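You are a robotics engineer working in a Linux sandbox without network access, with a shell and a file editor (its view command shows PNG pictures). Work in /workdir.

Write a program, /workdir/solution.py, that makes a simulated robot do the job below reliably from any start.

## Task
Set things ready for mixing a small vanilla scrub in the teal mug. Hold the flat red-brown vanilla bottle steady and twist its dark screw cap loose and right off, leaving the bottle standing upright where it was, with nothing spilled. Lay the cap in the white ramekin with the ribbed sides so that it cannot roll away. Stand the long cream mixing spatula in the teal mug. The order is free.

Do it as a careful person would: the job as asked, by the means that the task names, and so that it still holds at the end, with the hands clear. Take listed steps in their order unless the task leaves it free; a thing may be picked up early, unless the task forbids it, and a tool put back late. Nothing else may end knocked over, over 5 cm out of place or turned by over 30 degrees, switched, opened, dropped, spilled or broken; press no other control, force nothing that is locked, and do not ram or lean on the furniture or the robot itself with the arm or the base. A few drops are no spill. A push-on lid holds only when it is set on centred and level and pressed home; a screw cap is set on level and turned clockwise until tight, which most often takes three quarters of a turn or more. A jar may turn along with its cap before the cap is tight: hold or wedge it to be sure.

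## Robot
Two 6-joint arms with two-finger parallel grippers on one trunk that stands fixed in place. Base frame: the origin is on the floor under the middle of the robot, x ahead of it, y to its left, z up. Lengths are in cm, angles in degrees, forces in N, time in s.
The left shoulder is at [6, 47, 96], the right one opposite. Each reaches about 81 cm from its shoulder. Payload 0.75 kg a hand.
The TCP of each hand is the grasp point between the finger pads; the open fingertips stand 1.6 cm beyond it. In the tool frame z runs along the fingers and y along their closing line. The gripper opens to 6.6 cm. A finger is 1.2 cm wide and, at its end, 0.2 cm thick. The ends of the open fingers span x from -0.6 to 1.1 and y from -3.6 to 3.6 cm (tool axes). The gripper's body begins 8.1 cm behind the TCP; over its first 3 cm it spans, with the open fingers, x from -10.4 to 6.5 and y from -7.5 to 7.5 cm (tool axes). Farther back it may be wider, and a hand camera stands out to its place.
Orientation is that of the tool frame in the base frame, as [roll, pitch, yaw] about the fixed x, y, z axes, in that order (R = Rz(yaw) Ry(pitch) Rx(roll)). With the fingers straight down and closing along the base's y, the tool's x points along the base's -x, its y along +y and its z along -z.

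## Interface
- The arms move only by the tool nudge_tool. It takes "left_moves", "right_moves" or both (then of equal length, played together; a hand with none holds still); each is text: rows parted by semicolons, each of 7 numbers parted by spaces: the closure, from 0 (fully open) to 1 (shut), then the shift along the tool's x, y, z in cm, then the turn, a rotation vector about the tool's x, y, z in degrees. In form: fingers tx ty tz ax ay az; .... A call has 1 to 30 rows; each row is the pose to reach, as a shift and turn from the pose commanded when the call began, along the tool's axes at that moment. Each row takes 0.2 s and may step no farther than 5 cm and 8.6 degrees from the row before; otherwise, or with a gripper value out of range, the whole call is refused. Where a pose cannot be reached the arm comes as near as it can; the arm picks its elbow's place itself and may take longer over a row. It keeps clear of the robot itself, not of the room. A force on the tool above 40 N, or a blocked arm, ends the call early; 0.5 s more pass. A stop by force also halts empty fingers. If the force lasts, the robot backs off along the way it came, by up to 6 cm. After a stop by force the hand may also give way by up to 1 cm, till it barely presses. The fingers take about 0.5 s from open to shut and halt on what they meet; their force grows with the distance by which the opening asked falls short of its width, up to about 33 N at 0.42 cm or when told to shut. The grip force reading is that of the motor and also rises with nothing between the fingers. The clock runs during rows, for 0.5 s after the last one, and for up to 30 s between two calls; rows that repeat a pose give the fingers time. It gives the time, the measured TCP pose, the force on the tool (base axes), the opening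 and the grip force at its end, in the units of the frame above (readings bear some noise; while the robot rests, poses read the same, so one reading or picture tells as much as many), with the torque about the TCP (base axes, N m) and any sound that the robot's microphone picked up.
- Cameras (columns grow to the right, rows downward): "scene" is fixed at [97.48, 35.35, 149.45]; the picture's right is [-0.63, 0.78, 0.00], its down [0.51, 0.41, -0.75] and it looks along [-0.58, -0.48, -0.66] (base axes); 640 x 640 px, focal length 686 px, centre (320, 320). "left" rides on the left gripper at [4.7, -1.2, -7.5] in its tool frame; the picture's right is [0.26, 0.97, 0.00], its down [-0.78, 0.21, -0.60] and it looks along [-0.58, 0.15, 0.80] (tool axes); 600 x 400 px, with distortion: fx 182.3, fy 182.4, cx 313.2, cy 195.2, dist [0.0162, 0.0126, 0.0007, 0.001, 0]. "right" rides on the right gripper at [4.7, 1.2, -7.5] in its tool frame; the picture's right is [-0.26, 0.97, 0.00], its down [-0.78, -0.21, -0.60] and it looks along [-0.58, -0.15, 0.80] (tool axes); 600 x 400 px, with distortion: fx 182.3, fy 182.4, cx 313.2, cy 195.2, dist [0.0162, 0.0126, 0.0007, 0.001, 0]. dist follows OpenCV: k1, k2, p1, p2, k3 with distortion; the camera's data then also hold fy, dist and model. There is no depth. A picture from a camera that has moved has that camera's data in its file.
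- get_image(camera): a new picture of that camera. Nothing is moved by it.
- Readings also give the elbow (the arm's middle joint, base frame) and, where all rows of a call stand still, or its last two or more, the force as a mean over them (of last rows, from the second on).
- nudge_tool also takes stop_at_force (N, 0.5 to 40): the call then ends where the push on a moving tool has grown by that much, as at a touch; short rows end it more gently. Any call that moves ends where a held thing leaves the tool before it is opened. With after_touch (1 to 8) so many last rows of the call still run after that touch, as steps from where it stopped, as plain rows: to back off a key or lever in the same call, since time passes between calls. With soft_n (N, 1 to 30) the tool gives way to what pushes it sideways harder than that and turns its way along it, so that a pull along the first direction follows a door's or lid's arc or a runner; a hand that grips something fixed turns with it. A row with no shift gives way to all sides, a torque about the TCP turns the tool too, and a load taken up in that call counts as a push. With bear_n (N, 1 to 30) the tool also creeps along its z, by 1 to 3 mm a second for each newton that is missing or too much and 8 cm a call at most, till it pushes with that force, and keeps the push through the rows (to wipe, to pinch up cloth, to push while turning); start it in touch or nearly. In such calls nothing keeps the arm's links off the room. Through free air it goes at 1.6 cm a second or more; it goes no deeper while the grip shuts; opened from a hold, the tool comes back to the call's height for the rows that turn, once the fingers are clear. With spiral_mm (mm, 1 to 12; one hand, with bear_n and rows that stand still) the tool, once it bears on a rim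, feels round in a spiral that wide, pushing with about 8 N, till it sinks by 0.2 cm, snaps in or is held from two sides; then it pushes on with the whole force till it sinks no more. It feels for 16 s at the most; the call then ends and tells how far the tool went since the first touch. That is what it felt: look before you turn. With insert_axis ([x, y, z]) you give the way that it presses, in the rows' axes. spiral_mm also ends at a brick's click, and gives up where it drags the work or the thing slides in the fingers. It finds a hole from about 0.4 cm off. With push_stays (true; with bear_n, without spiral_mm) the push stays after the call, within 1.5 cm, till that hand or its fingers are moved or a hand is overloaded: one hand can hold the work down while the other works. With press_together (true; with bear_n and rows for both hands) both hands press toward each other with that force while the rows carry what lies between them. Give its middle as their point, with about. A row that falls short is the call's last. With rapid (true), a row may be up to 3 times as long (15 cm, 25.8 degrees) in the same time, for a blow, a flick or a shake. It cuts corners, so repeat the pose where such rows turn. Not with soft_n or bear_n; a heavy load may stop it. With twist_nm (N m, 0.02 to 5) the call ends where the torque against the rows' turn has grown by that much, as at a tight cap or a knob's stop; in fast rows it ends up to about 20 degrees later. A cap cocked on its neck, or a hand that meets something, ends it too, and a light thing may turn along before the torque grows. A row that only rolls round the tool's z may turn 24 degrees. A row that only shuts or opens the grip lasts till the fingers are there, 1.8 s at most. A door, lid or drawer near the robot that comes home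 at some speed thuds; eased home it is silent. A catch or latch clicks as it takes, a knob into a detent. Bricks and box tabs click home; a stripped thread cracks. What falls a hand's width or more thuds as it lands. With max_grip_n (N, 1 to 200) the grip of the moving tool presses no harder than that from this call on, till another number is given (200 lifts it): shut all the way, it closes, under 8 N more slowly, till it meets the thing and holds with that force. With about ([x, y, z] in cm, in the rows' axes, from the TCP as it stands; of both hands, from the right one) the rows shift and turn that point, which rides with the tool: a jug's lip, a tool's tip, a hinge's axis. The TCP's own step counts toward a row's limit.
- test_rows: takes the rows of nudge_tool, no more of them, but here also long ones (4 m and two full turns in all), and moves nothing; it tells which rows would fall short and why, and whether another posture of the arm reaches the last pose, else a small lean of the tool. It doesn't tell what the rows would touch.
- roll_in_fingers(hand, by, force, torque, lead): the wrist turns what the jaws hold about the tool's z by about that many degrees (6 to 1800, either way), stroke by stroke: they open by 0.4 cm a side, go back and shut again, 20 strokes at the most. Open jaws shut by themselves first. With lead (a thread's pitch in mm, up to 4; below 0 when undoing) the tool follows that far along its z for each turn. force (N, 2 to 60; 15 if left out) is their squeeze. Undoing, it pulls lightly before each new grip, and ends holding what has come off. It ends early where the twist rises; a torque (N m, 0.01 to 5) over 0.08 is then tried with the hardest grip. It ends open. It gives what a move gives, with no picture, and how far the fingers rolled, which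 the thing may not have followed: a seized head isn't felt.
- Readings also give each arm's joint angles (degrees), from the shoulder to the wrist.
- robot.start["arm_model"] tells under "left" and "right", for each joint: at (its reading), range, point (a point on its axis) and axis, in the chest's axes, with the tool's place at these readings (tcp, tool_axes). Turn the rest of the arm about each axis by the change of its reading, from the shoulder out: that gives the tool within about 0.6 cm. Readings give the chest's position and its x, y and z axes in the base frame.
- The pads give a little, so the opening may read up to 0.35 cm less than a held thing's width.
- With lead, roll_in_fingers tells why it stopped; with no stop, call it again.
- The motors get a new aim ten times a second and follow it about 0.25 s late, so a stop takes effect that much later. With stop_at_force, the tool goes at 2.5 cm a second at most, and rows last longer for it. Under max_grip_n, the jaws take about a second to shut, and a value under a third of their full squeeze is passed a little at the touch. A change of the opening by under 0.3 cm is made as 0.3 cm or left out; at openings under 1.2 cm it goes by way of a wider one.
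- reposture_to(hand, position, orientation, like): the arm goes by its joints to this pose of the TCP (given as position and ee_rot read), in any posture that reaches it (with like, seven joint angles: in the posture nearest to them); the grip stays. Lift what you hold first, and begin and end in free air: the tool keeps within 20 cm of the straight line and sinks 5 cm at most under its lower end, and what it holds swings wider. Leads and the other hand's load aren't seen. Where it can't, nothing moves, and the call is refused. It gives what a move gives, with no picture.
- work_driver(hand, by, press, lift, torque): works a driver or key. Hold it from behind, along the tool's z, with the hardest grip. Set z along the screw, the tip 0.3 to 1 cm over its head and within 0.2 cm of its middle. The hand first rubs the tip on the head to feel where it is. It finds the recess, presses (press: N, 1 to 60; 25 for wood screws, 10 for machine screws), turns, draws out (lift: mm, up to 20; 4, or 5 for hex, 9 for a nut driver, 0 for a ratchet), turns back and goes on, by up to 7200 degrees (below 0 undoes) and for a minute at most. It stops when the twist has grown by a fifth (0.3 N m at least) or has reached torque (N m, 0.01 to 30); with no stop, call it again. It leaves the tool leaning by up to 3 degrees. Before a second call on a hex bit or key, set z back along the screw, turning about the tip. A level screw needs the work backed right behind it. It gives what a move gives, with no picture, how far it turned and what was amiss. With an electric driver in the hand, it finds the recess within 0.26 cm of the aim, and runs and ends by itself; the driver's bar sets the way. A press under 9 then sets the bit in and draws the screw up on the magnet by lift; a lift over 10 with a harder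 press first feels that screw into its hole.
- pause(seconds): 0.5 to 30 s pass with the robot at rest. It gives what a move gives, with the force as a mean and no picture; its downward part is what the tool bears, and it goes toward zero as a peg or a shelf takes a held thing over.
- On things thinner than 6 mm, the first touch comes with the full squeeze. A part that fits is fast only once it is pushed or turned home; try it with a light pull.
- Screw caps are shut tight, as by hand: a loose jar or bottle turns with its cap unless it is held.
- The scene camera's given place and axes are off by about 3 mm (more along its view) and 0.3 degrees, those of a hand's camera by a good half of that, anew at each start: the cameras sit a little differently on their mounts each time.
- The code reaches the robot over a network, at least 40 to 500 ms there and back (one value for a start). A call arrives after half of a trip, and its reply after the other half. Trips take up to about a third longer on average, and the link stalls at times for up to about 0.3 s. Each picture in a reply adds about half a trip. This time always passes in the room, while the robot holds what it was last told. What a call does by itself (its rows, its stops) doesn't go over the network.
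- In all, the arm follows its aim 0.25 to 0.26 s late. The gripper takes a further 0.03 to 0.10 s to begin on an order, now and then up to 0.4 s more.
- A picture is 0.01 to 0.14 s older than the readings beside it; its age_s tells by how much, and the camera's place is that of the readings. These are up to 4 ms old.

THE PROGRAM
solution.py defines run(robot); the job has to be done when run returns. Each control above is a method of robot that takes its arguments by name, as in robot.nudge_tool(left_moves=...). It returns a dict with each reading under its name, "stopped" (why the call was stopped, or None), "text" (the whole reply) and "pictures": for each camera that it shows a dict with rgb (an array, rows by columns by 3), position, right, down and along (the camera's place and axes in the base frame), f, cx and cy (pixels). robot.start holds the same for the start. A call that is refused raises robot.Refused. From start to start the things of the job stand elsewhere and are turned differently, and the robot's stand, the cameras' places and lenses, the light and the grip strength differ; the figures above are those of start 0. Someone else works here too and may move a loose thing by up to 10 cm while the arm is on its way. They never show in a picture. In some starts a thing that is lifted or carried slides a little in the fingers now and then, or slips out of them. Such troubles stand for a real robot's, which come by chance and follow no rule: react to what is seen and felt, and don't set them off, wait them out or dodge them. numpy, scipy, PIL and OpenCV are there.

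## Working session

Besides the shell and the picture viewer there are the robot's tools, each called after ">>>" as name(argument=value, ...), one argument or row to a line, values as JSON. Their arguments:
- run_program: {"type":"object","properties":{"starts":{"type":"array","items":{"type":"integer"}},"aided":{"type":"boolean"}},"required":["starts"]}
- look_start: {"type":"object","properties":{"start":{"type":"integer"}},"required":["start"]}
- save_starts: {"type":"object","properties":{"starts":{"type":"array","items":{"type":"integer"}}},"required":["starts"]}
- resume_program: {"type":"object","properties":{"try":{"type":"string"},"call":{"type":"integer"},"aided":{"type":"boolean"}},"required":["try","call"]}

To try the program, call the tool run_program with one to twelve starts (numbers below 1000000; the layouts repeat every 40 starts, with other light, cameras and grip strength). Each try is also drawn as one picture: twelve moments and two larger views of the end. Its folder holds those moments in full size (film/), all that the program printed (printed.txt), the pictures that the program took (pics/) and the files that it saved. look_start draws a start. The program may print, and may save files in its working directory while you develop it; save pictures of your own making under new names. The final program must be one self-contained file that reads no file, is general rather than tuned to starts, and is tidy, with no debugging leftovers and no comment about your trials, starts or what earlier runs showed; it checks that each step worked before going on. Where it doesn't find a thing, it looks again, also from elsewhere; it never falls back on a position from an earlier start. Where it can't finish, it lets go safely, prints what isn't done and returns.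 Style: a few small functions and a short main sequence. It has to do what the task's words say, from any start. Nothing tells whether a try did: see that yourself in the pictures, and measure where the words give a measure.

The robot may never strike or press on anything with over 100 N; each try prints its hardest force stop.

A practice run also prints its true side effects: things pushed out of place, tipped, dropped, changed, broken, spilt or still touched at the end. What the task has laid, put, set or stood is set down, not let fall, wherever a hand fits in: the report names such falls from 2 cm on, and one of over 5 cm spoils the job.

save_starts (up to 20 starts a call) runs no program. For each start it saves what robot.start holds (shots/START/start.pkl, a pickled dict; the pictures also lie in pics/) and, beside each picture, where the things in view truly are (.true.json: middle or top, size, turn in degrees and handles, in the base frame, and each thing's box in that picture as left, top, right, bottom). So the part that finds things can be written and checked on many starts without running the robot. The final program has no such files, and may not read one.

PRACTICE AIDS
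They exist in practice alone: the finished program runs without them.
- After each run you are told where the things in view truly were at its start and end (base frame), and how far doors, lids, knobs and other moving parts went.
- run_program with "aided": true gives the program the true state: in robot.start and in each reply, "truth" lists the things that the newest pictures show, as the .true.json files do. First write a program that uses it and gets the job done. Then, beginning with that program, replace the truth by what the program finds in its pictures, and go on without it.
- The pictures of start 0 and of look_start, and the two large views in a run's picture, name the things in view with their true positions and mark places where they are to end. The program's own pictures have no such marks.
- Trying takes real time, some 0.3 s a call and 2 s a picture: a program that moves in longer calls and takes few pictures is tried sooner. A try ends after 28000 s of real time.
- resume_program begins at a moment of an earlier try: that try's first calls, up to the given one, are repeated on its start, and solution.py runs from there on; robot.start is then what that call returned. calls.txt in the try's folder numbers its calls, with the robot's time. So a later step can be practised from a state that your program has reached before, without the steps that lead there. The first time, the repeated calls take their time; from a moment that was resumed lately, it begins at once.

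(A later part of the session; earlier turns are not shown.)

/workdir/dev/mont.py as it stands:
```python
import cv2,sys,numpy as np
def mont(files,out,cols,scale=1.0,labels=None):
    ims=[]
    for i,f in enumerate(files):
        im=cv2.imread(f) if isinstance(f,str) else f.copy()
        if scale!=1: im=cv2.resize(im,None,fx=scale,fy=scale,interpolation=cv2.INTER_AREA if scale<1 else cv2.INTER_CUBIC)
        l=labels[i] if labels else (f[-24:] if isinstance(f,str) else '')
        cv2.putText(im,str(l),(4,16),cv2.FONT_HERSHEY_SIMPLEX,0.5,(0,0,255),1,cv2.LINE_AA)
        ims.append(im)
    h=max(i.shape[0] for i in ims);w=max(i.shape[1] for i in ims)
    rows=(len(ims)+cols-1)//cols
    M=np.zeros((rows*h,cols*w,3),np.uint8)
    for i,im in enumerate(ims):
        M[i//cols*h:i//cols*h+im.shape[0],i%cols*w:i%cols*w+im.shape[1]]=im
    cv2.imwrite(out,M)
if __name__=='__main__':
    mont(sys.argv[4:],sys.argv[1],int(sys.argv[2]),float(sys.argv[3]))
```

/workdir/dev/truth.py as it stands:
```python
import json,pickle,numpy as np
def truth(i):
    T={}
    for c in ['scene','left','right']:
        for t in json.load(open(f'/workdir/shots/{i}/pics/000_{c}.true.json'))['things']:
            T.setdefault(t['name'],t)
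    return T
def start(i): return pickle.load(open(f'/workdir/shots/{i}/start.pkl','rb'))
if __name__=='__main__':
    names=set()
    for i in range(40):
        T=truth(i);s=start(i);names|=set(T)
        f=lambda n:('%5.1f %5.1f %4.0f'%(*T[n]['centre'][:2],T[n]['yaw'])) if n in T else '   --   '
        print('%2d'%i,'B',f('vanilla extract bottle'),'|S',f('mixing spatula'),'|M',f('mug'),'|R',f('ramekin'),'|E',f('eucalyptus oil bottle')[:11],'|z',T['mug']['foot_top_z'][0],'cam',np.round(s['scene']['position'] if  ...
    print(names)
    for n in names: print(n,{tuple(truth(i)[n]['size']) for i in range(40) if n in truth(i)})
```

>>> run_program(
  starts=[14,7],
)

```text
start 14: the program ran to its end; ended at 233 s after 115 calls; force stops 0; side effects: none; picture: runs/005_start14/film.png
truly, at the start (base frame, cm): vanilla extract bottle middle [42.2, 4.2, 81.1], turned -103.0 degrees; vanilla cap middle [42.2, 4.2, 85.8], turned -103.0 degrees; table ramekin top [33.1, 12.7, 76.8], turned 33.0 degrees; mixing spatula middle [51.0, 10.1, 76.2], turned 119.0 degrees; mug middle [58.8, -13.8, 80.7], turned -59.0 degrees; ramekin middle [33.1, 12.7, 78.3], turned 33.0 degrees; lid middle [48.8, 24.1, 83.4], turned -25.0 degrees; eucalyptus oil bottle middle [48.8, 24.1, 80.0], turned -25.0 degrees; gift jar lid middle [60.5, 18.1, 81.1], turned -45.0 degrees; gift jar lid middle [57.6, 31.5, 81.1], turned -5.0 degrees; small gift jar middle [60.5, 18.1, 78.8], turned -45.0 degrees; small gift jar middle [57.6, 31.5, 78.8], turned -5.0 degrees; lid middle [71.8, 13.1, 83.4], turned -60.0 degrees
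truly, at the end (base frame, cm): vanilla extract bottle middle [42.2, 4.2, 81.1], turned -103.0 degrees; vanilla cap middle [42.2, 4.2, 85.8], turned -103.0 degrees; table ramekin top [33.1, 12.7, 76.8], turned 33.0 degrees; mixing spatula middle [51.0, 10.1, 76.2], turned 119.0 degrees; mug middle [58.8, -13.8, 80.7], turned -59.0 degrees; lid middle [48.8, 24.1, 83.4], turned -25.0 degrees; ramekin middle [33.1, 12.7, 78.3], turned 33.0 degrees; eucalyptus oil bottle middle [48.8, 24.1, 80.0], turned -25.0 degrees; gift jar lid middle [57.6, 31.5, 81.1], turned -5.0 degrees; small gift jar middle [57.6, 31.5, 78.8], turned -5.0 degrees; gift jar lid middle [60.5, 18.1, 81.1], turned -45.0 degrees
truly, parts that move: dial turns from 0 (shut) to 355 (open) degrees: 0 at the start, 0 to 0 on the way, 0 at the end
move right t 2.5 err [ 0.14  0.25 -0.03] [-0.   0.2 -0.1] F [10.0, 9.3, 4.3] T [0.35, -0.29, -0.02] None []

start 7: the program ran to its end; ended at 240 s after 115 calls; force stops 0; side effects: none; picture: runs/005_start7/film.png
truly, at the start (base frame, cm): vanilla extract bottle middle [45.1, 5.5, 81.1], turned -92.0 degrees; vanilla cap middle [45.1, 5.5, 85.8], turned -92.0 degrees; table ramekin top [35.3, -0.1, 76.8], turned -166.0 degrees; mixing spatula middle [51.8, 14.0, 76.2], turned 140.0 degrees; mug middle [59.2, -8.5, 80.7], turned 45.0 degrees; lid middle [48.8, 24.0, 83.4], turned -25.0 degrees; ramekin middle [35.3, -0.1, 78.3], turned -166.0 degrees; eucalyptus oil bottle middle [48.8, 24.0, 80.0], turned -25.0 degrees; gift jar lid middle [60.5, 18.0, 81.1], turned -45.0 degrees; gift jar lid middle [57.6, 31.5, 81.1], turned -5.0 degrees; small gift jar middle [60.5, 18.0, 78.8], turned -45.0 degrees; small gift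 jar middle [57.6, 31.5, 78.8], turned -5.0 degrees; lid middle [71.8, 13.1, 83.4], turned -60.0 degrees
truly, at the end (base frame, cm): vanilla extract bottle middle [45.1, 5.5, 81.1], turned -92.0 degrees; vanilla cap middle [45.1, 5.5, 85.8], turned -92.0 degrees; table ramekin top [35.3, -0.1, 76.8], turned -166.0 degrees; mixing spatula middle [51.8, 14.0, 76.2], turned 140.0 degrees; mug middle [59.2, -8.5, 80.7], turned 45.0 degrees; lid middle [48.8, 24.0, 83.4], turned -25.0 degrees; eucalyptus oil bottle middle [48.8, 24.0, 80.0], turned -25.0 degrees; gift jar lid middle [57.6, 31.5, 81.1], turned -5.0 degrees; ramekin middle [35.3, -0.1, 78.3], turned -166.0 degrees; small gift jar middle [57.6, 31.5, 78.8], turned -5.0 degrees; gift jar lid middle [60.5, 18.0, 81.1], turned -45.0 degrees; small gift jar middle [60.5, 18.0, 78.8], turned -45.0 degrees
move right t 2.7 err [ 0.26  0.21 -0.14] [ 0.1  0.1 -0.1] F [10.8, 10.4, 5.6] T [0.15, -0.33, 0.0] None []
```

```bash
cd /workdir; ls; ls src dev runs; cat src/a_geometry.py
```

```text
dev
pics
runs
shots
solution.py
src
start0
dev:
D.pkl
base.py
cal.py
cal2.py
e1.py
e2.py
e3.py
feas.py
feas2.py
fitshape.py
g.py
kin.py
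lib.py
m0.png
m10.png
m12.png
m24.png
m36.png
mk.sh
mont.py
plat.py
plat2.py
t1.py
t2.py
t3.py
t4.py
t5.py
truth.py
v1.py
z.png
z1.png
z2.png
z2.py

runs:
003_start1
004_start1
004_start14
004_start7
005_start14
005_start7

src:
a_geometry.py
b_vision.py
"""Uncap the vanilla bottle, lay the cap in the ramekin, stand the spatula in the mug.

Lengths are in cm and angles in degrees, in the robot's base frame. The scene camera
finds the things; each hand's camera then tells where that hand truly is among them.
"""
import itertools
from dataclasses import dataclass, replace

import cv2
import numpy as np
from scipy import ndimage
from scipy.spatial.transform import Rotation

TABLE = 76.0
UP = np.array([0.0, 0.0, 1.0])
SIDE = {"left": -1, "right": 1}
OTHER = {"left": "right", "right": "left"}


class Trouble(Exception):
    """A step did not work out."""


# ---------------------------------------------------------------- poses and kinematics

def spin(vector):
    """Rotation matrix of a rotation vector."""
    return Rotation.from_rotvec(vector, degrees=True).as_matrix()


def turn_of(matrix):
    """Rotation vector of a rotation matrix."""
    return Rotation.from_matrix(matrix).as_rotvec(degrees=True)


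def rz(angle):
    c, s = np.cos(np.radians(angle)), np.sin(np.radians(angle))
    return np.array([[c, -s, 0], [s, c, 0], [0, 0, 1]])


def ry(angle):
    c, s = np.cos(np.radians(angle)), np.sin(np.radians(angle))
    return np.array([[c, 0, s], [0, 1, 0], [-s, 0, c]])


def bearing(vector):
    return np.degrees(np.arctan2(vector[1], vector[0]))


def wrap(angle, period=360):
    return (angle + period / 2) % period - period / 2


def aim(heading, tilt=0, roll=0):
    """Tool axes with the fingers tilted from straight down toward a heading."""
    return rz(heading) @ ry(180 - tilt) @ rz(roll)


@dataclass(frozen=True)
class Pose:
    p: np.ndarray
    R: np.ndarray

    def __matmul__(self, other):
        return Pose(self.p + self.R @ other.p, self.R @ other.R)

    def inverse(self):
        return Pose(-self.R.T @ self.p, self.R.T)

    def place(self, points):
        return self.p + np.asarray(points) @ self.R.T

    def moved(self, shift, turn=None):
        """Shifted, and turned about its own origin, along the base's axes."""
        return Pose(self.p + shift, self.R if turn is None else spin(turn) @ self.R)

    def offset_to(self, other):
        return np.r_[other.p - self.p, turn_of(other.R @ self.R.T)]


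def on_table(x, y, yaw=0, height=0):
    return Pose(np.array([x, y, TABLE + height]), rz(yaw))


UPPER_ARM, FOREARM, HAND, ELBOW_BEND = 30.59, 30.0, 19.97, 11.31
JOINT_LOW = np.array([-170, -100, 20, -172, -102, -172])
JOINT_HIGH = np.array([170, 68, 170, 172, 122, 172])


def shoulder(side):
    return np.array([6.0, -47.0 * SIDE[side], 96.0])


def forward(side, q):
    """Tool pose and elbow point at six joint angles."""
    s = SIDE[side]
    waist = rz(s * q[0])
    elbow = shoulder(side) + UPPER_ARM * (waist @ ry(q[1] + ELBOW_BEND))[:, 2]
    forearm = waist @ ry(q[1] + q[2])
    R = forearm @ rz(s * q[3]) @ ry(q[4]) @ rz(s * q[5])
    return Pose(elbow + FOREARM * forearm[:, 2] + HAND * R[:, 2], R), elbow


def postures(side, pose):
    """The joint angles within range that reach a tool pose: none, one or two sets."""
    s = SIDE[side]
    wrist = pose.p - HAND * pose.R[:, 2] - shoulder(side)
    cosine = (wrist @ wrist - UPPER_ARM ** 2 - FOREARM ** 2) / (2 * UPPER_ARM * FOREARM)
    if abs(cosine) > 1:
        return []
    bend = np.arccos(cosine)
    lean = np.arctan2(np.hypot(*wrist[:2]), wrist[2]) - np.arctan2(
        FOREARM * np.sin(bend), UPPER_ARM + FOREARM * cosine)
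    arm = [s * bearing(wrist), np.degrees(lean) - ELBOW_BEND, np.degrees(bend) + ELBOW_BEND]
    W = (rz(bearing(wrist)) @ ry(arm[1] + arm[2])).T @ pose.R
    pitch = np.degrees(np.arccos(np.clip(W[2, 2], -1, 1)))
    both = [np.array(arm + [s * bearing(k * W[:2, 2]), k * pitch, s * bearing(k * W[2, :2] * [-1, 1])])
            for k in (1, -1)]
    return [q for q in both if (q > JOINT_LOW).all() and (q < JOINT_HIGH).all()]


def hand_balls(opening):
    """The gripper as balls (x, y, z, radius) in the tool frame."""
    finger = [(0, .3, 1, .6), (0, .4, -.3, .9), (0, .7, -1.8, 1.3), (-1, 1, -3.2, 1.2), (1.3, 1, -3.2, 1.2),
              (-1.5, 1, -4.8, 1.2), (1.9, 1, -4.6, 1.2), (-1, 1, -6.5, 1.2), (1, 1, -6.5, 1.2)]
    balls = [(x, s * (y + opening / 2), z, r) for s in (-1, 1) for x, y, z, r in finger]
    balls += [(s * (2.3 - .17 * abs(y)), y, -8.5, 1.3) for s in (-1, 0, 1) for y in np.linspace(-6.4, 6.4, 9)]
    balls += [(5.4, y, -8.3, 1.1) for y in (-1.3, 1.3)]
    balls += [(x, y, z, 1.3) for y in (-1.1, 1.1)
              for x, z in [(-9.4, -11), (-9.9, -12), (-7.6, -12), (-8, -13), (-5, -12.8)]]
    return np.array(balls + [(0, 0, z, 3.2) for z in (-12, -15, -18, -20)])


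def arm_balls(side, q, opening, pose=None):
    """Gripper, forearm and upper arm as balls in the base frame."""
    tool, elbow = forward(side, q)
    hand, steps = hand_balls(opening), np.linspace(0, 1, 9)[1:, None]
    wrist = tool.p - HAND * tool.R[:, 2]
    links = np.r_[wrist + steps * (elbow - wrist), elbow + steps * (shoulder(side) - elbow)]
    return np.r_[np.c_[(pose or tool).place(hand[:, :3]), hand[:, 3]], np.c_[links, np.full(len(links), 3.6)]]
```

```bash
cd /workdir; cat src/b_vision.py; cat dev/lib.py
```

```text
# ---------------------------------------------------------------- shapes and pictures

def drum(radius, *heights, long=0.0, wide=0.0):
    """Corner points of a cylinder, or of a box with rounded upright edges."""
    a = np.radians(np.arange(7.5, 360, 15))
    rim = np.c_[radius * np.cos(a) + long * np.sign(np.cos(a)), radius * np.sin(a) + wide * np.sign(np.sin(a))]
    return np.concatenate([np.c_[rim, np.full(len(a), z)] for z in heights])


def plate(outline, thickness):
    """Corner points of a flat part, from (x, half width) pairs."""
    return np.array([(x, s * w, z) for x, w in outline for s in (-1, 1) for z in (0, thickness)])


CAP_SEAT, CAP_HEIGHT, CAP_WIDTH = 9.0, 1.5, 2.4


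@dataclass(frozen=True)
class Shape:
    """Convex parts, and mouths in them, that a colour cue sets off from what lies round them."""
    cue: str
    parts: list
    mouths: tuple = ()


BODY = np.r_[drum(.8, .05, 6.8, long=1.5, wide=.4), drum(.95, 7.9)]
SHAPES = {
    "capped": Shape("dark", [BODY, drum(.95, 7.9, 9.0), drum(1.17, 9.05, 10.42)]),
    "bottle": Shape("dark", [BODY, drum(.95, 7.9, 10.2)]),
    "cap": Shape("dark", [drum(1.17, .05, 1.42)]),
    "mug": Shape("teal", [np.r_[drum(3.83, .55, 9.6), drum(3.45, .05)]], (drum(3.75, 9.5),)),
    "ramekin": Shape("light", [], (drum(4.07, 4.5),)),
    "spatula": Shape("cream", [plate([(-8.68, .5), (-8.45, .71), (2.9, .43)], .35),
                               plate([(2.9, .5), (4.6, 1.03), (8.3, 1.03), (8.73, .7)], .2)]),
}
FINGER = np.array([(x, y, z) for x, z, thick in [(-.6, 1.7, .3), (.7, 1.7, .3), (3.2, -3.7, 2.3), (3.2, -6, 2.3),
                                                 (-2.7, -6, 2.3), (-2.7, -4, 2.3)] for y in (0, thick)])


def colour_cues(rgb, white):
    """Pictures in which a step of 1 is a clear edge of the thing that the cue stands for."""
    r, g, b = np.moveaxis(cv2.GaussianBlur(rgb, (0, 0), .7) / white, 2, 0)
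    light = (r + g + b) / 3
    return {"dark": -np.minimum(g, .9) / .12,
            "teal": np.maximum(g - r, .01) / .04,
            "light": np.log(np.maximum(light, .3)) / .05,
            "cream": np.clip((g - b - 1.5 * np.maximum(r - g, 0)) / light.clip(.6), 0, .2) / .025}


class View:
    """A picture, the pose of its camera and the pixels that the robot hides."""

    def __init__(self, picture):
        axes = np.array([picture[k] for k in ("right", "down", "along")]).T
        self.camera = Pose(np.array(picture["position"], float), Rotation.from_matrix(axes).as_matrix())
        self.focal = np.array([picture["f"], picture.get("fy", picture["f"])])
        self.centre = np.array([picture["cx"], picture["cy"]]) - .5
        self.lens = picture.get("dist", np.zeros(5))
        self.rgb = np.asarray(picture["rgb"], np.float32)
        self.hidden = np.zeros(self.rgb.shape[:2], np.uint8)
        self.white = self.table_colour()
        self.cues = colour_cues(self.rgb, self.white)
        self.edge_cache = {}

    def project(self, points, camera=None):
        camera = camera or self.camera
        local = (points - camera.p) @ camera.R
        x, y = np.moveaxis(np.clip(local[..., :2] / np.maximum(local[..., 2:], .05), -3, 3), -1, 0)
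        k1, k2, p1, p2, _ = self.lens
        rr = x * x + y * y
        gain = 1 + k1 * rr + k2 * rr * rr
        bent = [x * gain + 2 * p1 * x * y + p2 * (rr + 2 * x * x), y * gain + p1 * (rr + 2 * y * y) + 2 * p2 * x * y]
        return np.stack(bent, -1) * self.focal + self.centre

    def pick(self, image, pixels, outside=0):
        """Values of an image at the nearest pixels."""
        u, v = np.moveaxis(np.rint(pixels).astype(int), -1, 0)
        height, width = image.shape[:2]
        inside = (u >= 0) & (u < width) & (v >= 0) & (v < height)
        return np.where(inside, image[v.clip(0, height - 1), u.clip(0, width - 1)], outside)

    def table_colour(self):
        x, y = np.mgrid[25:80:1., -45:45:1.]
        pixels = self.project(np.stack([x, y, np.full_like(x, TABLE)], -1).reshape(-1, 3))
        colours = np.stack([self.pick(self.rgb[..., k], pixels, -1) for k in range(3)], -1)
        colours = colours[colours[:, 0] >= 0]
        if len(colours) < 50:
            colours = self.rgb[::8, ::8].reshape(-1, 3)
        return np.median(colours[colours.sum(1) >= np.percentile(colours.sum(1), 70)], 0).clip(40)

    def hull(self, points):
        return cv2.convexHull(self.project(points).astype(np.float32))

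    def hide_balls(self, balls):
        depth = (balls[:, :3] - self.camera.p) @ self.camera.R[:, 2]
        for centre, size, z in zip(self.project(balls[:, :3]), balls[:, 3] + .6, depth):
            if z > size:
                cv2.circle(self.hidden, tuple(map(int, centre)), int(self.focal[0] * size / z), 1, -1)

    def hide_fingers(self, tool, opening):
        for s in (-1, 1):
            corners = tool.place((FINGER + [0, opening / 2, 0]) * [1, s, 1])
            steps = np.linspace(0, 1, 5)[:, None, None]
            points = np.concatenate([c + steps * (corners - c) for c in corners]).reshape(-1, 3)
            points = points[(points - self.camera.p) @ self.camera.R[:, 2] > 1]
            cv2.fillConvexPoly(self.hidden, self.hull(points).astype(np.int32), 1)

    def edges(self, cue, reach):
        """For eight outward directions: how clear an edge of a cue lies within reach of each pixel."""
        if (cue, reach) not in self.edge_cache:
            gx, gy = (cv2.Sobel(self.cues[cue], cv2.CV_32F, *d, scale=1 / 8) for d in ((1, 0), (0, 1)))
            disc = cv2.getStructuringElement(cv2.MORPH_ELLIPSE, (2 * reach + 1,) * 2)
            maps = []
            for a in np.radians(np.arange(0, 360, 45)):
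                along, across = -gx * np.cos(a) - gy * np.sin(a), gx * np.sin(a) - gy * np.cos(a)
                clear = np.clip(along - .7 * abs(across), 0, 1) * (self.hidden == 0)
                maps.append(cv2.blur(cv2.dilate(clear.astype(np.float32), disc), (reach, reach)))
            self.edge_cache[cue, reach] = maps
        return self.edge_cache[cue, reach]


@dataclass
class Thing:
    shape: str
    pose: Pose


def outline(view, thing, count=70):
    """Points along a thing's outline in a view (in the thing's frame) and their outward normals."""
    shape, loops = SHAPES[thing.shape], []
    for corners in (*shape.parts, *shape.mouths):
        pixels = view.project(thing.pose.place(corners)).astype(np.float32)
        ring = cv2.convexHull(pixels, returnPoints=False)[:, 0]
        loops.append((corners[np.r_[ring, ring[0]]], pixels[np.r_[ring, ring[0]]]))
    spacing = sum(cv2.arcLength(pixels, False) for _, pixels in loops) / count + 1e-6
    points, normals = [], []
    for n, (corners, pixels) in enumerate(loops):
        steps = np.diff(pixels, axis=0)
        run = np.r_[0, np.cumsum(np.linalg.norm(steps, axis=1) + 1e-6)]
        at = np.arange(spacing / 2, run[-1], spacing)
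        side = np.searchsorted(run, at) - 1
        spots = np.stack([np.interp(at, run, corners[:, k]) for k in range(3)], 1)
        outward = steps[side][:, ::-1] * [1, -1] / np.diff(run)[side, None]
        if n < len(shape.parts):
            free = [all(cv2.pointPolygonTest(other, tuple(beyond), False) < 0 for _, other in loops)
                    for beyond in view.project(thing.pose.place(spots)) + 1.5 * outward]
            spots, outward = spots[free], outward[free]
        points.append(spots)
        normals.append(outward if n < len(shape.parts) else -outward)
    return np.concatenate(points), np.concatenate(normals)


def edge_score(view, thing, pixels, normals, reach):
    """How well edges back an outline, for each of many placings of it in the picture."""
    maps = view.edges(SHAPES[thing.shape].cue, reach)
    bins = np.rint(bearing(normals.T) / 45).astype(int) % 8
    return sum(view.pick(maps[b], pixels[..., bins == b, :]).sum(-1) for b in range(8)) / max(len(bins), 1)


def edge_offsets(view, thing, pixels, normals, reach):
    """Distance along each normal to the best edge, and how clear that edge is (0 to 1)."""
    steps = np.arange(-reach - 2, reach + 3)
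    line = (pixels[:, None] + steps[:, None] * normals[:, None]).astype(np.float32)
    values = cv2.remap(view.cues[SHAPES[thing.shape].cue], line, None, cv2.INTER_LINEAR, None, cv2.BORDER_REPLICATE)
    fall = (values[:, :-2] - values[:, 2:]) / 2
    peak = (fall[:, 1:-1] >= fall[:, :-2]) & (fall[:, 1:-1] >= fall[:, 2:])
    merit = peak * fall[:, 1:-1].clip(0, 1.5) * np.exp(-.5 * (steps[2:-2] / reach) ** 2)
    best, rows = merit.argmax(1), np.arange(len(pixels))
    before, top, after = (fall[rows, best + k] for k in range(3))
    offset = best - reach + np.clip(.5 * (after - before) / (2 * top - before - after + 1e-6), -.5, .5)
    return offset, np.clip(1.5 * top - .25, 0, 1) * (merit.max(1) > 0)


def in_sight(view, pixels, normals):
    return (view.pick(view.hidden, pixels + 3 * normals, 1) == 0) & (view.pick(view.hidden, pixels - 2 * normals, 1) == 0)


def backing(view, thing):
    """The share of a thing's outline that is in sight, and the share of that which edges back."""
    points, normals = outline(view, thing)
    pixels = view.project(thing.pose.place(points))
    seen = in_sight(view, pixels, normals)
    if seen.sum() < 5:
        return 0.0, 0.0
    offset, clear = edge_offsets(view, thing, pixels[seen], normals[seen], 3)
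    return seen.mean(), np.mean(clear * np.exp(-.5 * (offset / 1.3) ** 2))


def align(view, things, slacks, tool=None, tool_slack=None, reaches=(8, 6, 4, 3, 2, 2)):
    """Shift things, and the tool that bears the camera, till outlines and edges agree.

    A slack is how far a pose may be off: (x, y, z, and the turns about them). Gives the tool's pose.
    """
    mount = tool and tool.inverse() @ view.camera
    start = [tool or view.camera] + [thing.pose for thing in things]
    slack = np.concatenate([tool_slack if tool else np.zeros(6), *slacks])
    state, basis = np.zeros(len(slack)), np.eye(6) * 1e-2
    for reach in (*reaches, None):
        poses = [pose.moved(x[:3], x[3:]) for pose, x in zip(start, (state * slack).reshape(-1, 6))]
        view.camera = poses[0] @ mount if tool else view.camera
        for thing, pose in zip(things, poses[1:]):
            thing.pose = pose
        if reach is None:
            return poses[0]
        normal_matrix, pull = np.eye(len(slack)), -state
        for n, thing in enumerate(things, 1):
            points, normals = outline(view, thing)
            pixels = view.project(thing.pose.place(points))
            seen = in_sight(view, pixels, normals)
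            if not seen.any():
                continue
            points, normals, pixels = points[seen], normals[seen], pixels[seen]
            offset, clear = edge_offsets(view, thing, pixels, normals, reach)
            rates = np.zeros((len(points), len(slack)))
            for k, step in enumerate(basis):
                moved = view.project(thing.pose.moved(step[:3], step[3:]).place(points))
                rates[:, 6 * n + k] = ((moved - pixels) * normals).sum(1) * 100
                if tool:
                    moved = view.project(thing.pose.place(points), poses[0].moved(step[:3], step[3:]) @ mount)
                    rates[:, k] = ((moved - pixels) * normals).sum(1) * 100
            rates *= slack
            weight = clear / (1 + (2.5 * offset / reach) ** 2) / 1.5 ** 2
            normal_matrix += rates.T @ (weight[:, None] * rates)
            pull = pull + rates.T @ (weight * offset)
        state = state + np.linalg.solve(normal_matrix, pull)


def register(view, things, tool, spread=7.0):
    """Turn the tool that bears the camera to where the things' outlines best meet edges."""
    mount = tool.inverse() @ view.camera
    turns = np.mgrid[-1:1:11j, -1:1:11j, -1:1:11j].reshape(3, -1).T * spread
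    cameras = [tool.moved(np.zeros(3), turn) @ mount for turn in turns]
    scores = -.15 * (np.linalg.norm(turns, axis=1) / spread) ** 2
    for thing in things:
        points, normals = outline(view, thing, 30)
        pixels = np.array([view.project(thing.pose.place(points), camera) for camera in cameras])
        scores += edge_score(view, thing, pixels, normals, 5)
    view.camera = cameras[scores.argmax()]
    return view.camera @ mount.inverse()


STANDING = np.array([2, 2, 0, 0, 0, 20])
YAWS = {"capped": range(0, 180, 30), "bottle": range(0, 180, 30), "spatula": range(0, 360, 6)}


def search(view, shape, centres, tries=6):
    """Look for a shape standing on the table round some places; gives (score, thing), best first."""
    block = np.mgrid[-7:8:1., -7:8:1., 0:1].reshape(3, -1).T
    guesses = []
    for (x, y), yaw in itertools.product(centres, YAWS.get(shape, [0])):
        thing = Thing(shape, on_table(x, y, yaw))
        reach = int(np.clip(.6 * view.focal[0] / np.linalg.norm(thing.pose.p - view.camera.p), 3, 8)) // 2 * 2 + 1
        points, normals = outline(view, thing, 40)
        scores = edge_score(view, thing, view.project(thing.pose.place(points) + block[:, None]), normals, reach)
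        guesses.append((scores.max(), Thing(shape, thing.pose.moved(block[scores.argmax()]))))
    found = []
    for _, thing in sorted(guesses, key=lambda guess: -guess[0]):
        if sum(np.linalg.norm(thing.pose.p - other.pose.p) < 3 for _, other in found) < (3 if shape in YAWS else 1):
            align(view, [thing], [STANDING])
            seen, backed = backing(view, thing)
            found.append((backed * min(1, seen / .7), thing))
        if len(found) == tries:
            break
    return sorted(found, key=lambda pair: -pair[0])


WORK_AREA = list(itertools.product(range(28, 80, 15), range(-45, 46, 15)))


import glob,sys,pickle,json,time
for f in sorted(glob.glob('/workdir/src/[a-y]_*.py')): exec(compile(open(f).read(),f,'exec'))
sys.path.insert(0,'/workdir/dev')
from truth import truth,start
from mont import mont
np.set_printoptions(precision=2,suppress=True,linewidth=200)
def q6(o,h): return np.delete(o[h+'_joint angles'],2)
def true_things(T):
    if isinstance(T,list): T={t['name']:t for t in T}
    D={}
    for k,n,sh in [('bottle','vanilla extract bottle','capped'),('mug','mug','mug'),('ramekin','ramekin','ramekin'),('spatula','mixing spatula','spatula')]:
        if n not in T: continue
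        t=T[n];c=np.array(t['centre'][:2])
        if k=='mug': c=c-1.87*rz(t['yaw'])[:2,0]
        D[k]=Thing(sh,on_table(*c,t['yaw']))
    return D
def read_pose(o,h): return Pose(np.array(o[h+'_position']),Rotation.from_euler('xyz',o[h+'_ee_rot'],degrees=True).as_matrix())
def mkview(o,name):
    v=View(o['pictures'][name])
    for h in SIDE:
        if h==name: v.hide_fingers(read_pose(o,h),o[h+'_grip_width'])
        else: v.hide_balls(arm_balls(h,q6(o,h),o[h+'_grip_width']))
    return v
def draw(v,things,scale=1,mask=True):
    im=cv2.resize(v.rgb[...,::-1].astype(np.uint8),None,fx=scale,fy=scale,interpolation=cv2.INTER_CUBIC)
    if mask:
        cs,_=cv2.findContours(cv2.resize(v.hidden,None,fx=scale,fy=scale),cv2.RETR_LIST,cv2.CHAIN_APPROX_SIMPLE);cv2.drawContours(im,cs,-1,(255,100,0),1)
    for t in things:
        P,N=outline(v,t,90)
        for u in v.project(t.pose.place(P)): cv2.circle(im,tuple(int(x) for x in np.rint((u+.5)*scale-.5)),0 if scale<2 else 1,(0,0,255),-1)
    return im
```

```bash
cd /workdir; cat dev/base.py dev/e3.py dev/feas2.py dev/t1.py dev/t5.py dev/truth.py dev/mont.py
```

```text
import pickle,time
class Bot:
    def __init__(s,robot):
        s.r=robot;s.last=dict(robot.start);s.grip={'left':0.,'right':0.};s.log=[('start',robot.start)]
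    def call(s,name,tag=None,**k):
        t=time.time();o=getattr(s.r,name)(**k)
        s.last.update({a:b for a,b in o.items() if a!='pictures'})
        s.log.append((tag or name,{**o,'pictures':{}} if name!='get_image' else {**s.last,**o}))
        return o
    def pose(s,h): return np.array(s.last[h+'_position']),Rot.from_euler('xyz',s.last[h+'_ee_rot'],degrees=True).as_matrix()
    def rows(s,h,p,R,step=2.5,turn=7,hold=1):
        p0,R0=s.pose(h);d=R0.T@(p-p0);w=Rot.from_matrix(R0.T@R).as_rotvec(degrees=True)
        n=int(min(28,max(1,np.ceil(np.linalg.norm(d)/step),np.ceil(np.linalg.norm(w)/turn))))
        return ';'.join(' '.join('%.3f'%v for v in [s.grip[h],*d*k/n,*w*k/n]) for k in [*range(1,n+1)]+[n]*hold)
    def move(s,h,p,R,step=2.5,turn=7,**k):
        o=s.call('nudge_tool',**{h+'_moves':s.rows(h,np.array(p,float),R,step,turn)},**k)
        p1,R1=s.pose(h)
        print('move',h,'t',o['time'],'err',np.round(p1-p,2),np.round(Rot.from_matrix(R1@R.T).as_rotvec(degrees=True),1),'F',o[h+'_contact_force'],'T',o[h+'_ft_torque'],o['stopped'],list(o.get('pictures',{})))
        return o
    def shot(s,c,tag): return s.call('get_image',tag,camera=c)
    def save(s): pickle.dump(s.log,open('log.pkl','wb'))
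def truth_of(robot): return {t['name']:t for t in (robot.start['truth']['things'] if isinstance(robot.start['truth'],dict) and 'things' in robot.start['truth'] else robot.start['truth'])}
def run(robot):
    b=Bot(robot);rng=np.random.default_rng(int(abs(robot.start['left_position'][0])*100));D=[]
    try:
        for h in ['left','right']:
            s=SIDE[h]
            if h=='left': q,Q=b.pose('right');b.move('right',(28,-28,108),Q)
            for p,hd,tl,ro in [((40,-4*s,95),45*s,0,0),((32,-16*s,95),45*s,0,0),((45,0,97),15*s,58,180),((50,2*s,97),45*s,35,0)]:
                R=aim(hd,tl,ro);p=np.array(p,float)
                q=min([q for q in(ik(h,p,R),ik(h,p,R,True)) if q is not None],key=lambda q:abs(q[4])+abs(q[6]))
                o=b.call('reposture_to',hand=h,position=list(map(float,p)),orientation=Rot.from_matrix(R).as_euler('xyz',degrees=True).tolist(),like=q.tolist())
                D.append((h,q,o));cp,cR=p,R
                for k in range(12):
                    q2=q+rng.uniform(-1,1,7)*[2,3,0,3,4,4,4] if k%3!=2 else q2+(q2-q1)*.15
                    q1=D[-1][1]
                    p2,R2,_,_=fk(h,q2);d=cR.T@(p2-cp);w=Rot.from_matrix(cR.T@R2).as_rotvec(degrees=True);n=4
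                    o=b.call('nudge_tool',**{h+'_moves':';'.join(' '.join('%.3f'%v for v in [0,*d*j/n,*w*j/n]) for j in [1,2,3,4,4,4])})
                    cp,cR=p2,R2;D.append((h,q2,o))
                o=b.call('pause',seconds=2);D.append((h,q2,o))
            b.call('reposture_to',hand=h,position=[28,-28*s,108],orientation=[180,0,180],like=[41,-12,0,99,0,93,41])
    finally: pickle.dump([(h,q,{k:v for k,v in o.items() if k!='pictures'}) for h,q,o in D],open('fr.pkl','wb'))
from feas import *
other={'left':'right','right':'left'}
CFG=[(30,5.5,180),(36,5.5,180),(15,5.3,0)]
def hold(h,c,hd,cfg,b):
    R=aim(hd,90-cfg[0],cfg[2]);return np.r_[c-b*rz(hd)[:2,0],76+cfg[1]],R
def hclear(h,c,hd,cfg,b,w,ob):
    p,R=hold(h,c,hd,cfg,b);q=ok(h,p,R)
    return -9 if q is None else clear(balls(h,p,R,w,q),ob)
for i in range(40):
    T,ob,on,mc=world(i);B=T['vanilla extract bottle'];c=np.array(B['centre'][:2]);res=[];grips=[]
    for h in SIDE:
        for k in range(4):
            hd=B['yaw']+90*k;b=1.3 if k%2==0 else .5
            for n,cfg in enumerate(CFG):
                cl=hclear(h,c,hd,cfg,b,6.6,ob)
                if cl<1: continue
                grips.append(h[0]+'fe'[k%2]+str(n))
                best=None
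                for d,dx,dy,da in sorted((np.hypot(dx,dy)+abs(da)/10,dx,dy,da) for dx in range(-20,9,2) for dy in range(-20,21,2) for da in range(-60,61,15)):
                    c2=c+[dx,dy]
                    if np.linalg.norm(c2-shoulder(other[h])[:2])>58.5 or not on(c2): continue
                    if (np.linalg.norm(ob[:,:2]-c2,axis=1)-ob[:,2]).min()<3.3 and d>0: continue
                    if all(hclear(h,c+t*np.array([dx,dy]),hd+t*da,cfg,b,3,ob)>1 and (np.linalg.norm(ob[:,:2]-c-t*np.array([dx,dy]),axis=1)-ob[:,2]).min()>2.8 for t in(1,.5,.25,.75)):
                        best=(round(d,1),h[0],'fe'[k%2],n,dx,dy,da);break
                if best: res.append(best)
    print(i,' '.join(grips),'|',[tuple(map(lambda v:v if isinstance(v,str) else float(v),r)) for r in sorted(res)[:2]],flush=True)
from lib import *
for i in (map(int,sys.argv[1:]) if len(sys.argv)>1 else range(40)):
    t0=time.time();s=start(i);v=mkview(s,'scene');T=true_things(truth(i));o='%2d'%i
    for k,t in T.items():
        F=search(v,t.shape,WORK_AREA);sc,b=F[0];d=t.pose.offset_to(b.pose)
        nx=next((s2 for s2,x in F if np.linalg.norm(x.pose.p-b.pose.p)>3),0)
        da=wrap(d[5],180 if k=='bottle' else 360) if k in('bottle','spatula') else 0
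        o+=' |%s %.2f/%.2f %5.1f %5.1f %4.0f%s'%(k[0],sc,nx,d[0],d[1],da,'!!' if np.hypot(*d[:2])>2 or abs(da)>10 else '  ')
    print(o,'%.1fs'%(time.time()-t0),flush=True)
from lib import *
from scipy.optimize import least_squares
import os
if not os.path.exists('D.pkl'):
 DD={}
 for runs in [['003_start1','004_start1'],['004_start14'],['004_start7']]:
  for rn in runs:
    L=pickle.load(open(f'/workdir/runs/{rn}/log.pkl','rb'))
    for tag,o in L[1:]:
      for h in o['pictures']:
        if h=='scene': continue
        v=mkview(o,h);T=true_things(L[0][1]['truth']);r=read_pose(o,h);th=list(T.values())
        tool=register(v,th,r)
        tool=align(v,th,[np.array([.05,.05,0,0,0,.5])]*4,tool,np.array([1,1,1,3,3,3.]))
        B=[backing(v,t) for t in th]
        if sum(a*b>.25 for a,b in B)>=2 and sum(a*b for a,b in B)>1.1: DD.setdefault((runs[0],h),[]).append((tag,q6(o,h),tool.p,tool.R))
 pickle.dump(DD,open('D.pkl','wb'))
DD=pickle.load(open('D.pkl','rb'))
def m0(h,q,x): return forward(h,q+x[:6])[0]
def m1(h,q,x): return Pose(forward(h,q+np.r_[x[:3],0,0,0])[0].p,forward(h,q+x[:6])[0].R)
def m2(h,q,x): return Pose(forward(h,q)[0].p+x[6:9]/3,forward(h,q+x[:6])[0].R)
def m3(h,q,x): return Pose(forward(h,q+x[:6])[0].p,forward(h,q+x[:6]+np.r_[0,0,0,x[6:8],0])[0].R)
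def m4(h,q,x):
    P=forward(h,q+x[:6])[0];F=P.R@rz(-SIDE[h]*q[5]);return P.moved(0,F@[x[6],x[7],0])
def m5(h,q,x):
    P=forward(h,q+x[:6])[0];return P.moved(0,P.R@[x[6],x[7],0])
def m6(h,q,x):
    P=forward(h,q+x[:6])[0];return P.moved(x[6:9]/3)
for key,D in DD.items():
  h=key[1];print(key,len(D))
  for m in(m0,m1,m2,m3,m4,m5,m6):
    f=lambda x:np.concatenate([m(h,q,x).offset_to(Pose(p,R))/[.15,.15,.15,.4,.4,.4] for _,q,p,R in D]+[x/5])
    s=least_squares(f,np.zeros(9),loss='soft_l1');print('  ',m.__name__,'cost %5.1f'%s.cost,s.x.round(1))
import json,pickle,numpy as np
def truth(i):
    T={}
    for c in ['scene','left','right']:
        for t in json.load(open(f'/workdir/shots/{i}/pics/000_{c}.true.json'))['things']:
            T.setdefault(t['name'],t)
    return T
def start(i): return pickle.load(open(f'/workdir/shots/{i}/start.pkl','rb'))
if __name__=='__main__':
    names=set()
    for i in range(40):
        T=truth(i);s=start(i);names|=set(T)
        f=lambda n:('%5.1f %5.1f %4.0f'%(*T[n]['centre'][:2],T[n]['yaw'])) if n in T else '   --   '
        print('%2d'%i,'B',f('vanilla extract bottle'),'|S',f('mixing spatula'),'|M',f('mug'),'|R',f('ramekin'),'|E',f('eucalyptus oil bottle')[:11],'|z',T['mug']['foot_top_z'][0],'cam',np.round(s['scene']['position'] if 'scene' in s else s['pictures']['scene']['position']).astype(int))
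    print(names)
    for n in names: print(n,{tuple(truth(i)[n]['size']) for i in range(40) if n in truth(i)})
import cv2,sys,numpy as np
def mont(files,out,cols,scale=1.0,labels=None):
    ims=[]
    for i,f in enumerate(files):
        im=cv2.imread(f) if isinstance(f,str) else f.copy()
        if scale!=1: im=cv2.resize(im,None,fx=scale,fy=scale,interpolation=cv2.INTER_AREA if scale<1 else cv2.INTER_CUBIC)
        l=labels[i] if labels else (f[-24:] if isinstance(f,str) else '')
        cv2.putText(im,str(l),(4,16),cv2.FONT_HERSHEY_SIMPLEX,0.5,(0,0,255),1,cv2.LINE_AA)
        ims.append(im)
    h=max(i.shape[0] for i in ims);w=max(i.shape[1] for i in ims)
    rows=(len(ims)+cols-1)//cols
    M=np.zeros((rows*h,cols*w,3),np.uint8)
    for i,im in enumerate(ims):
        M[i//cols*h:i//cols*h+im.shape[0],i%cols*w:i%cols*w+im.shape[1]]=im
    cv2.imwrite(out,M)
if __name__=='__main__':
    mont(sys.argv[4:],sys.argv[1],int(sys.argv[2]),float(sys.argv[3]))
```

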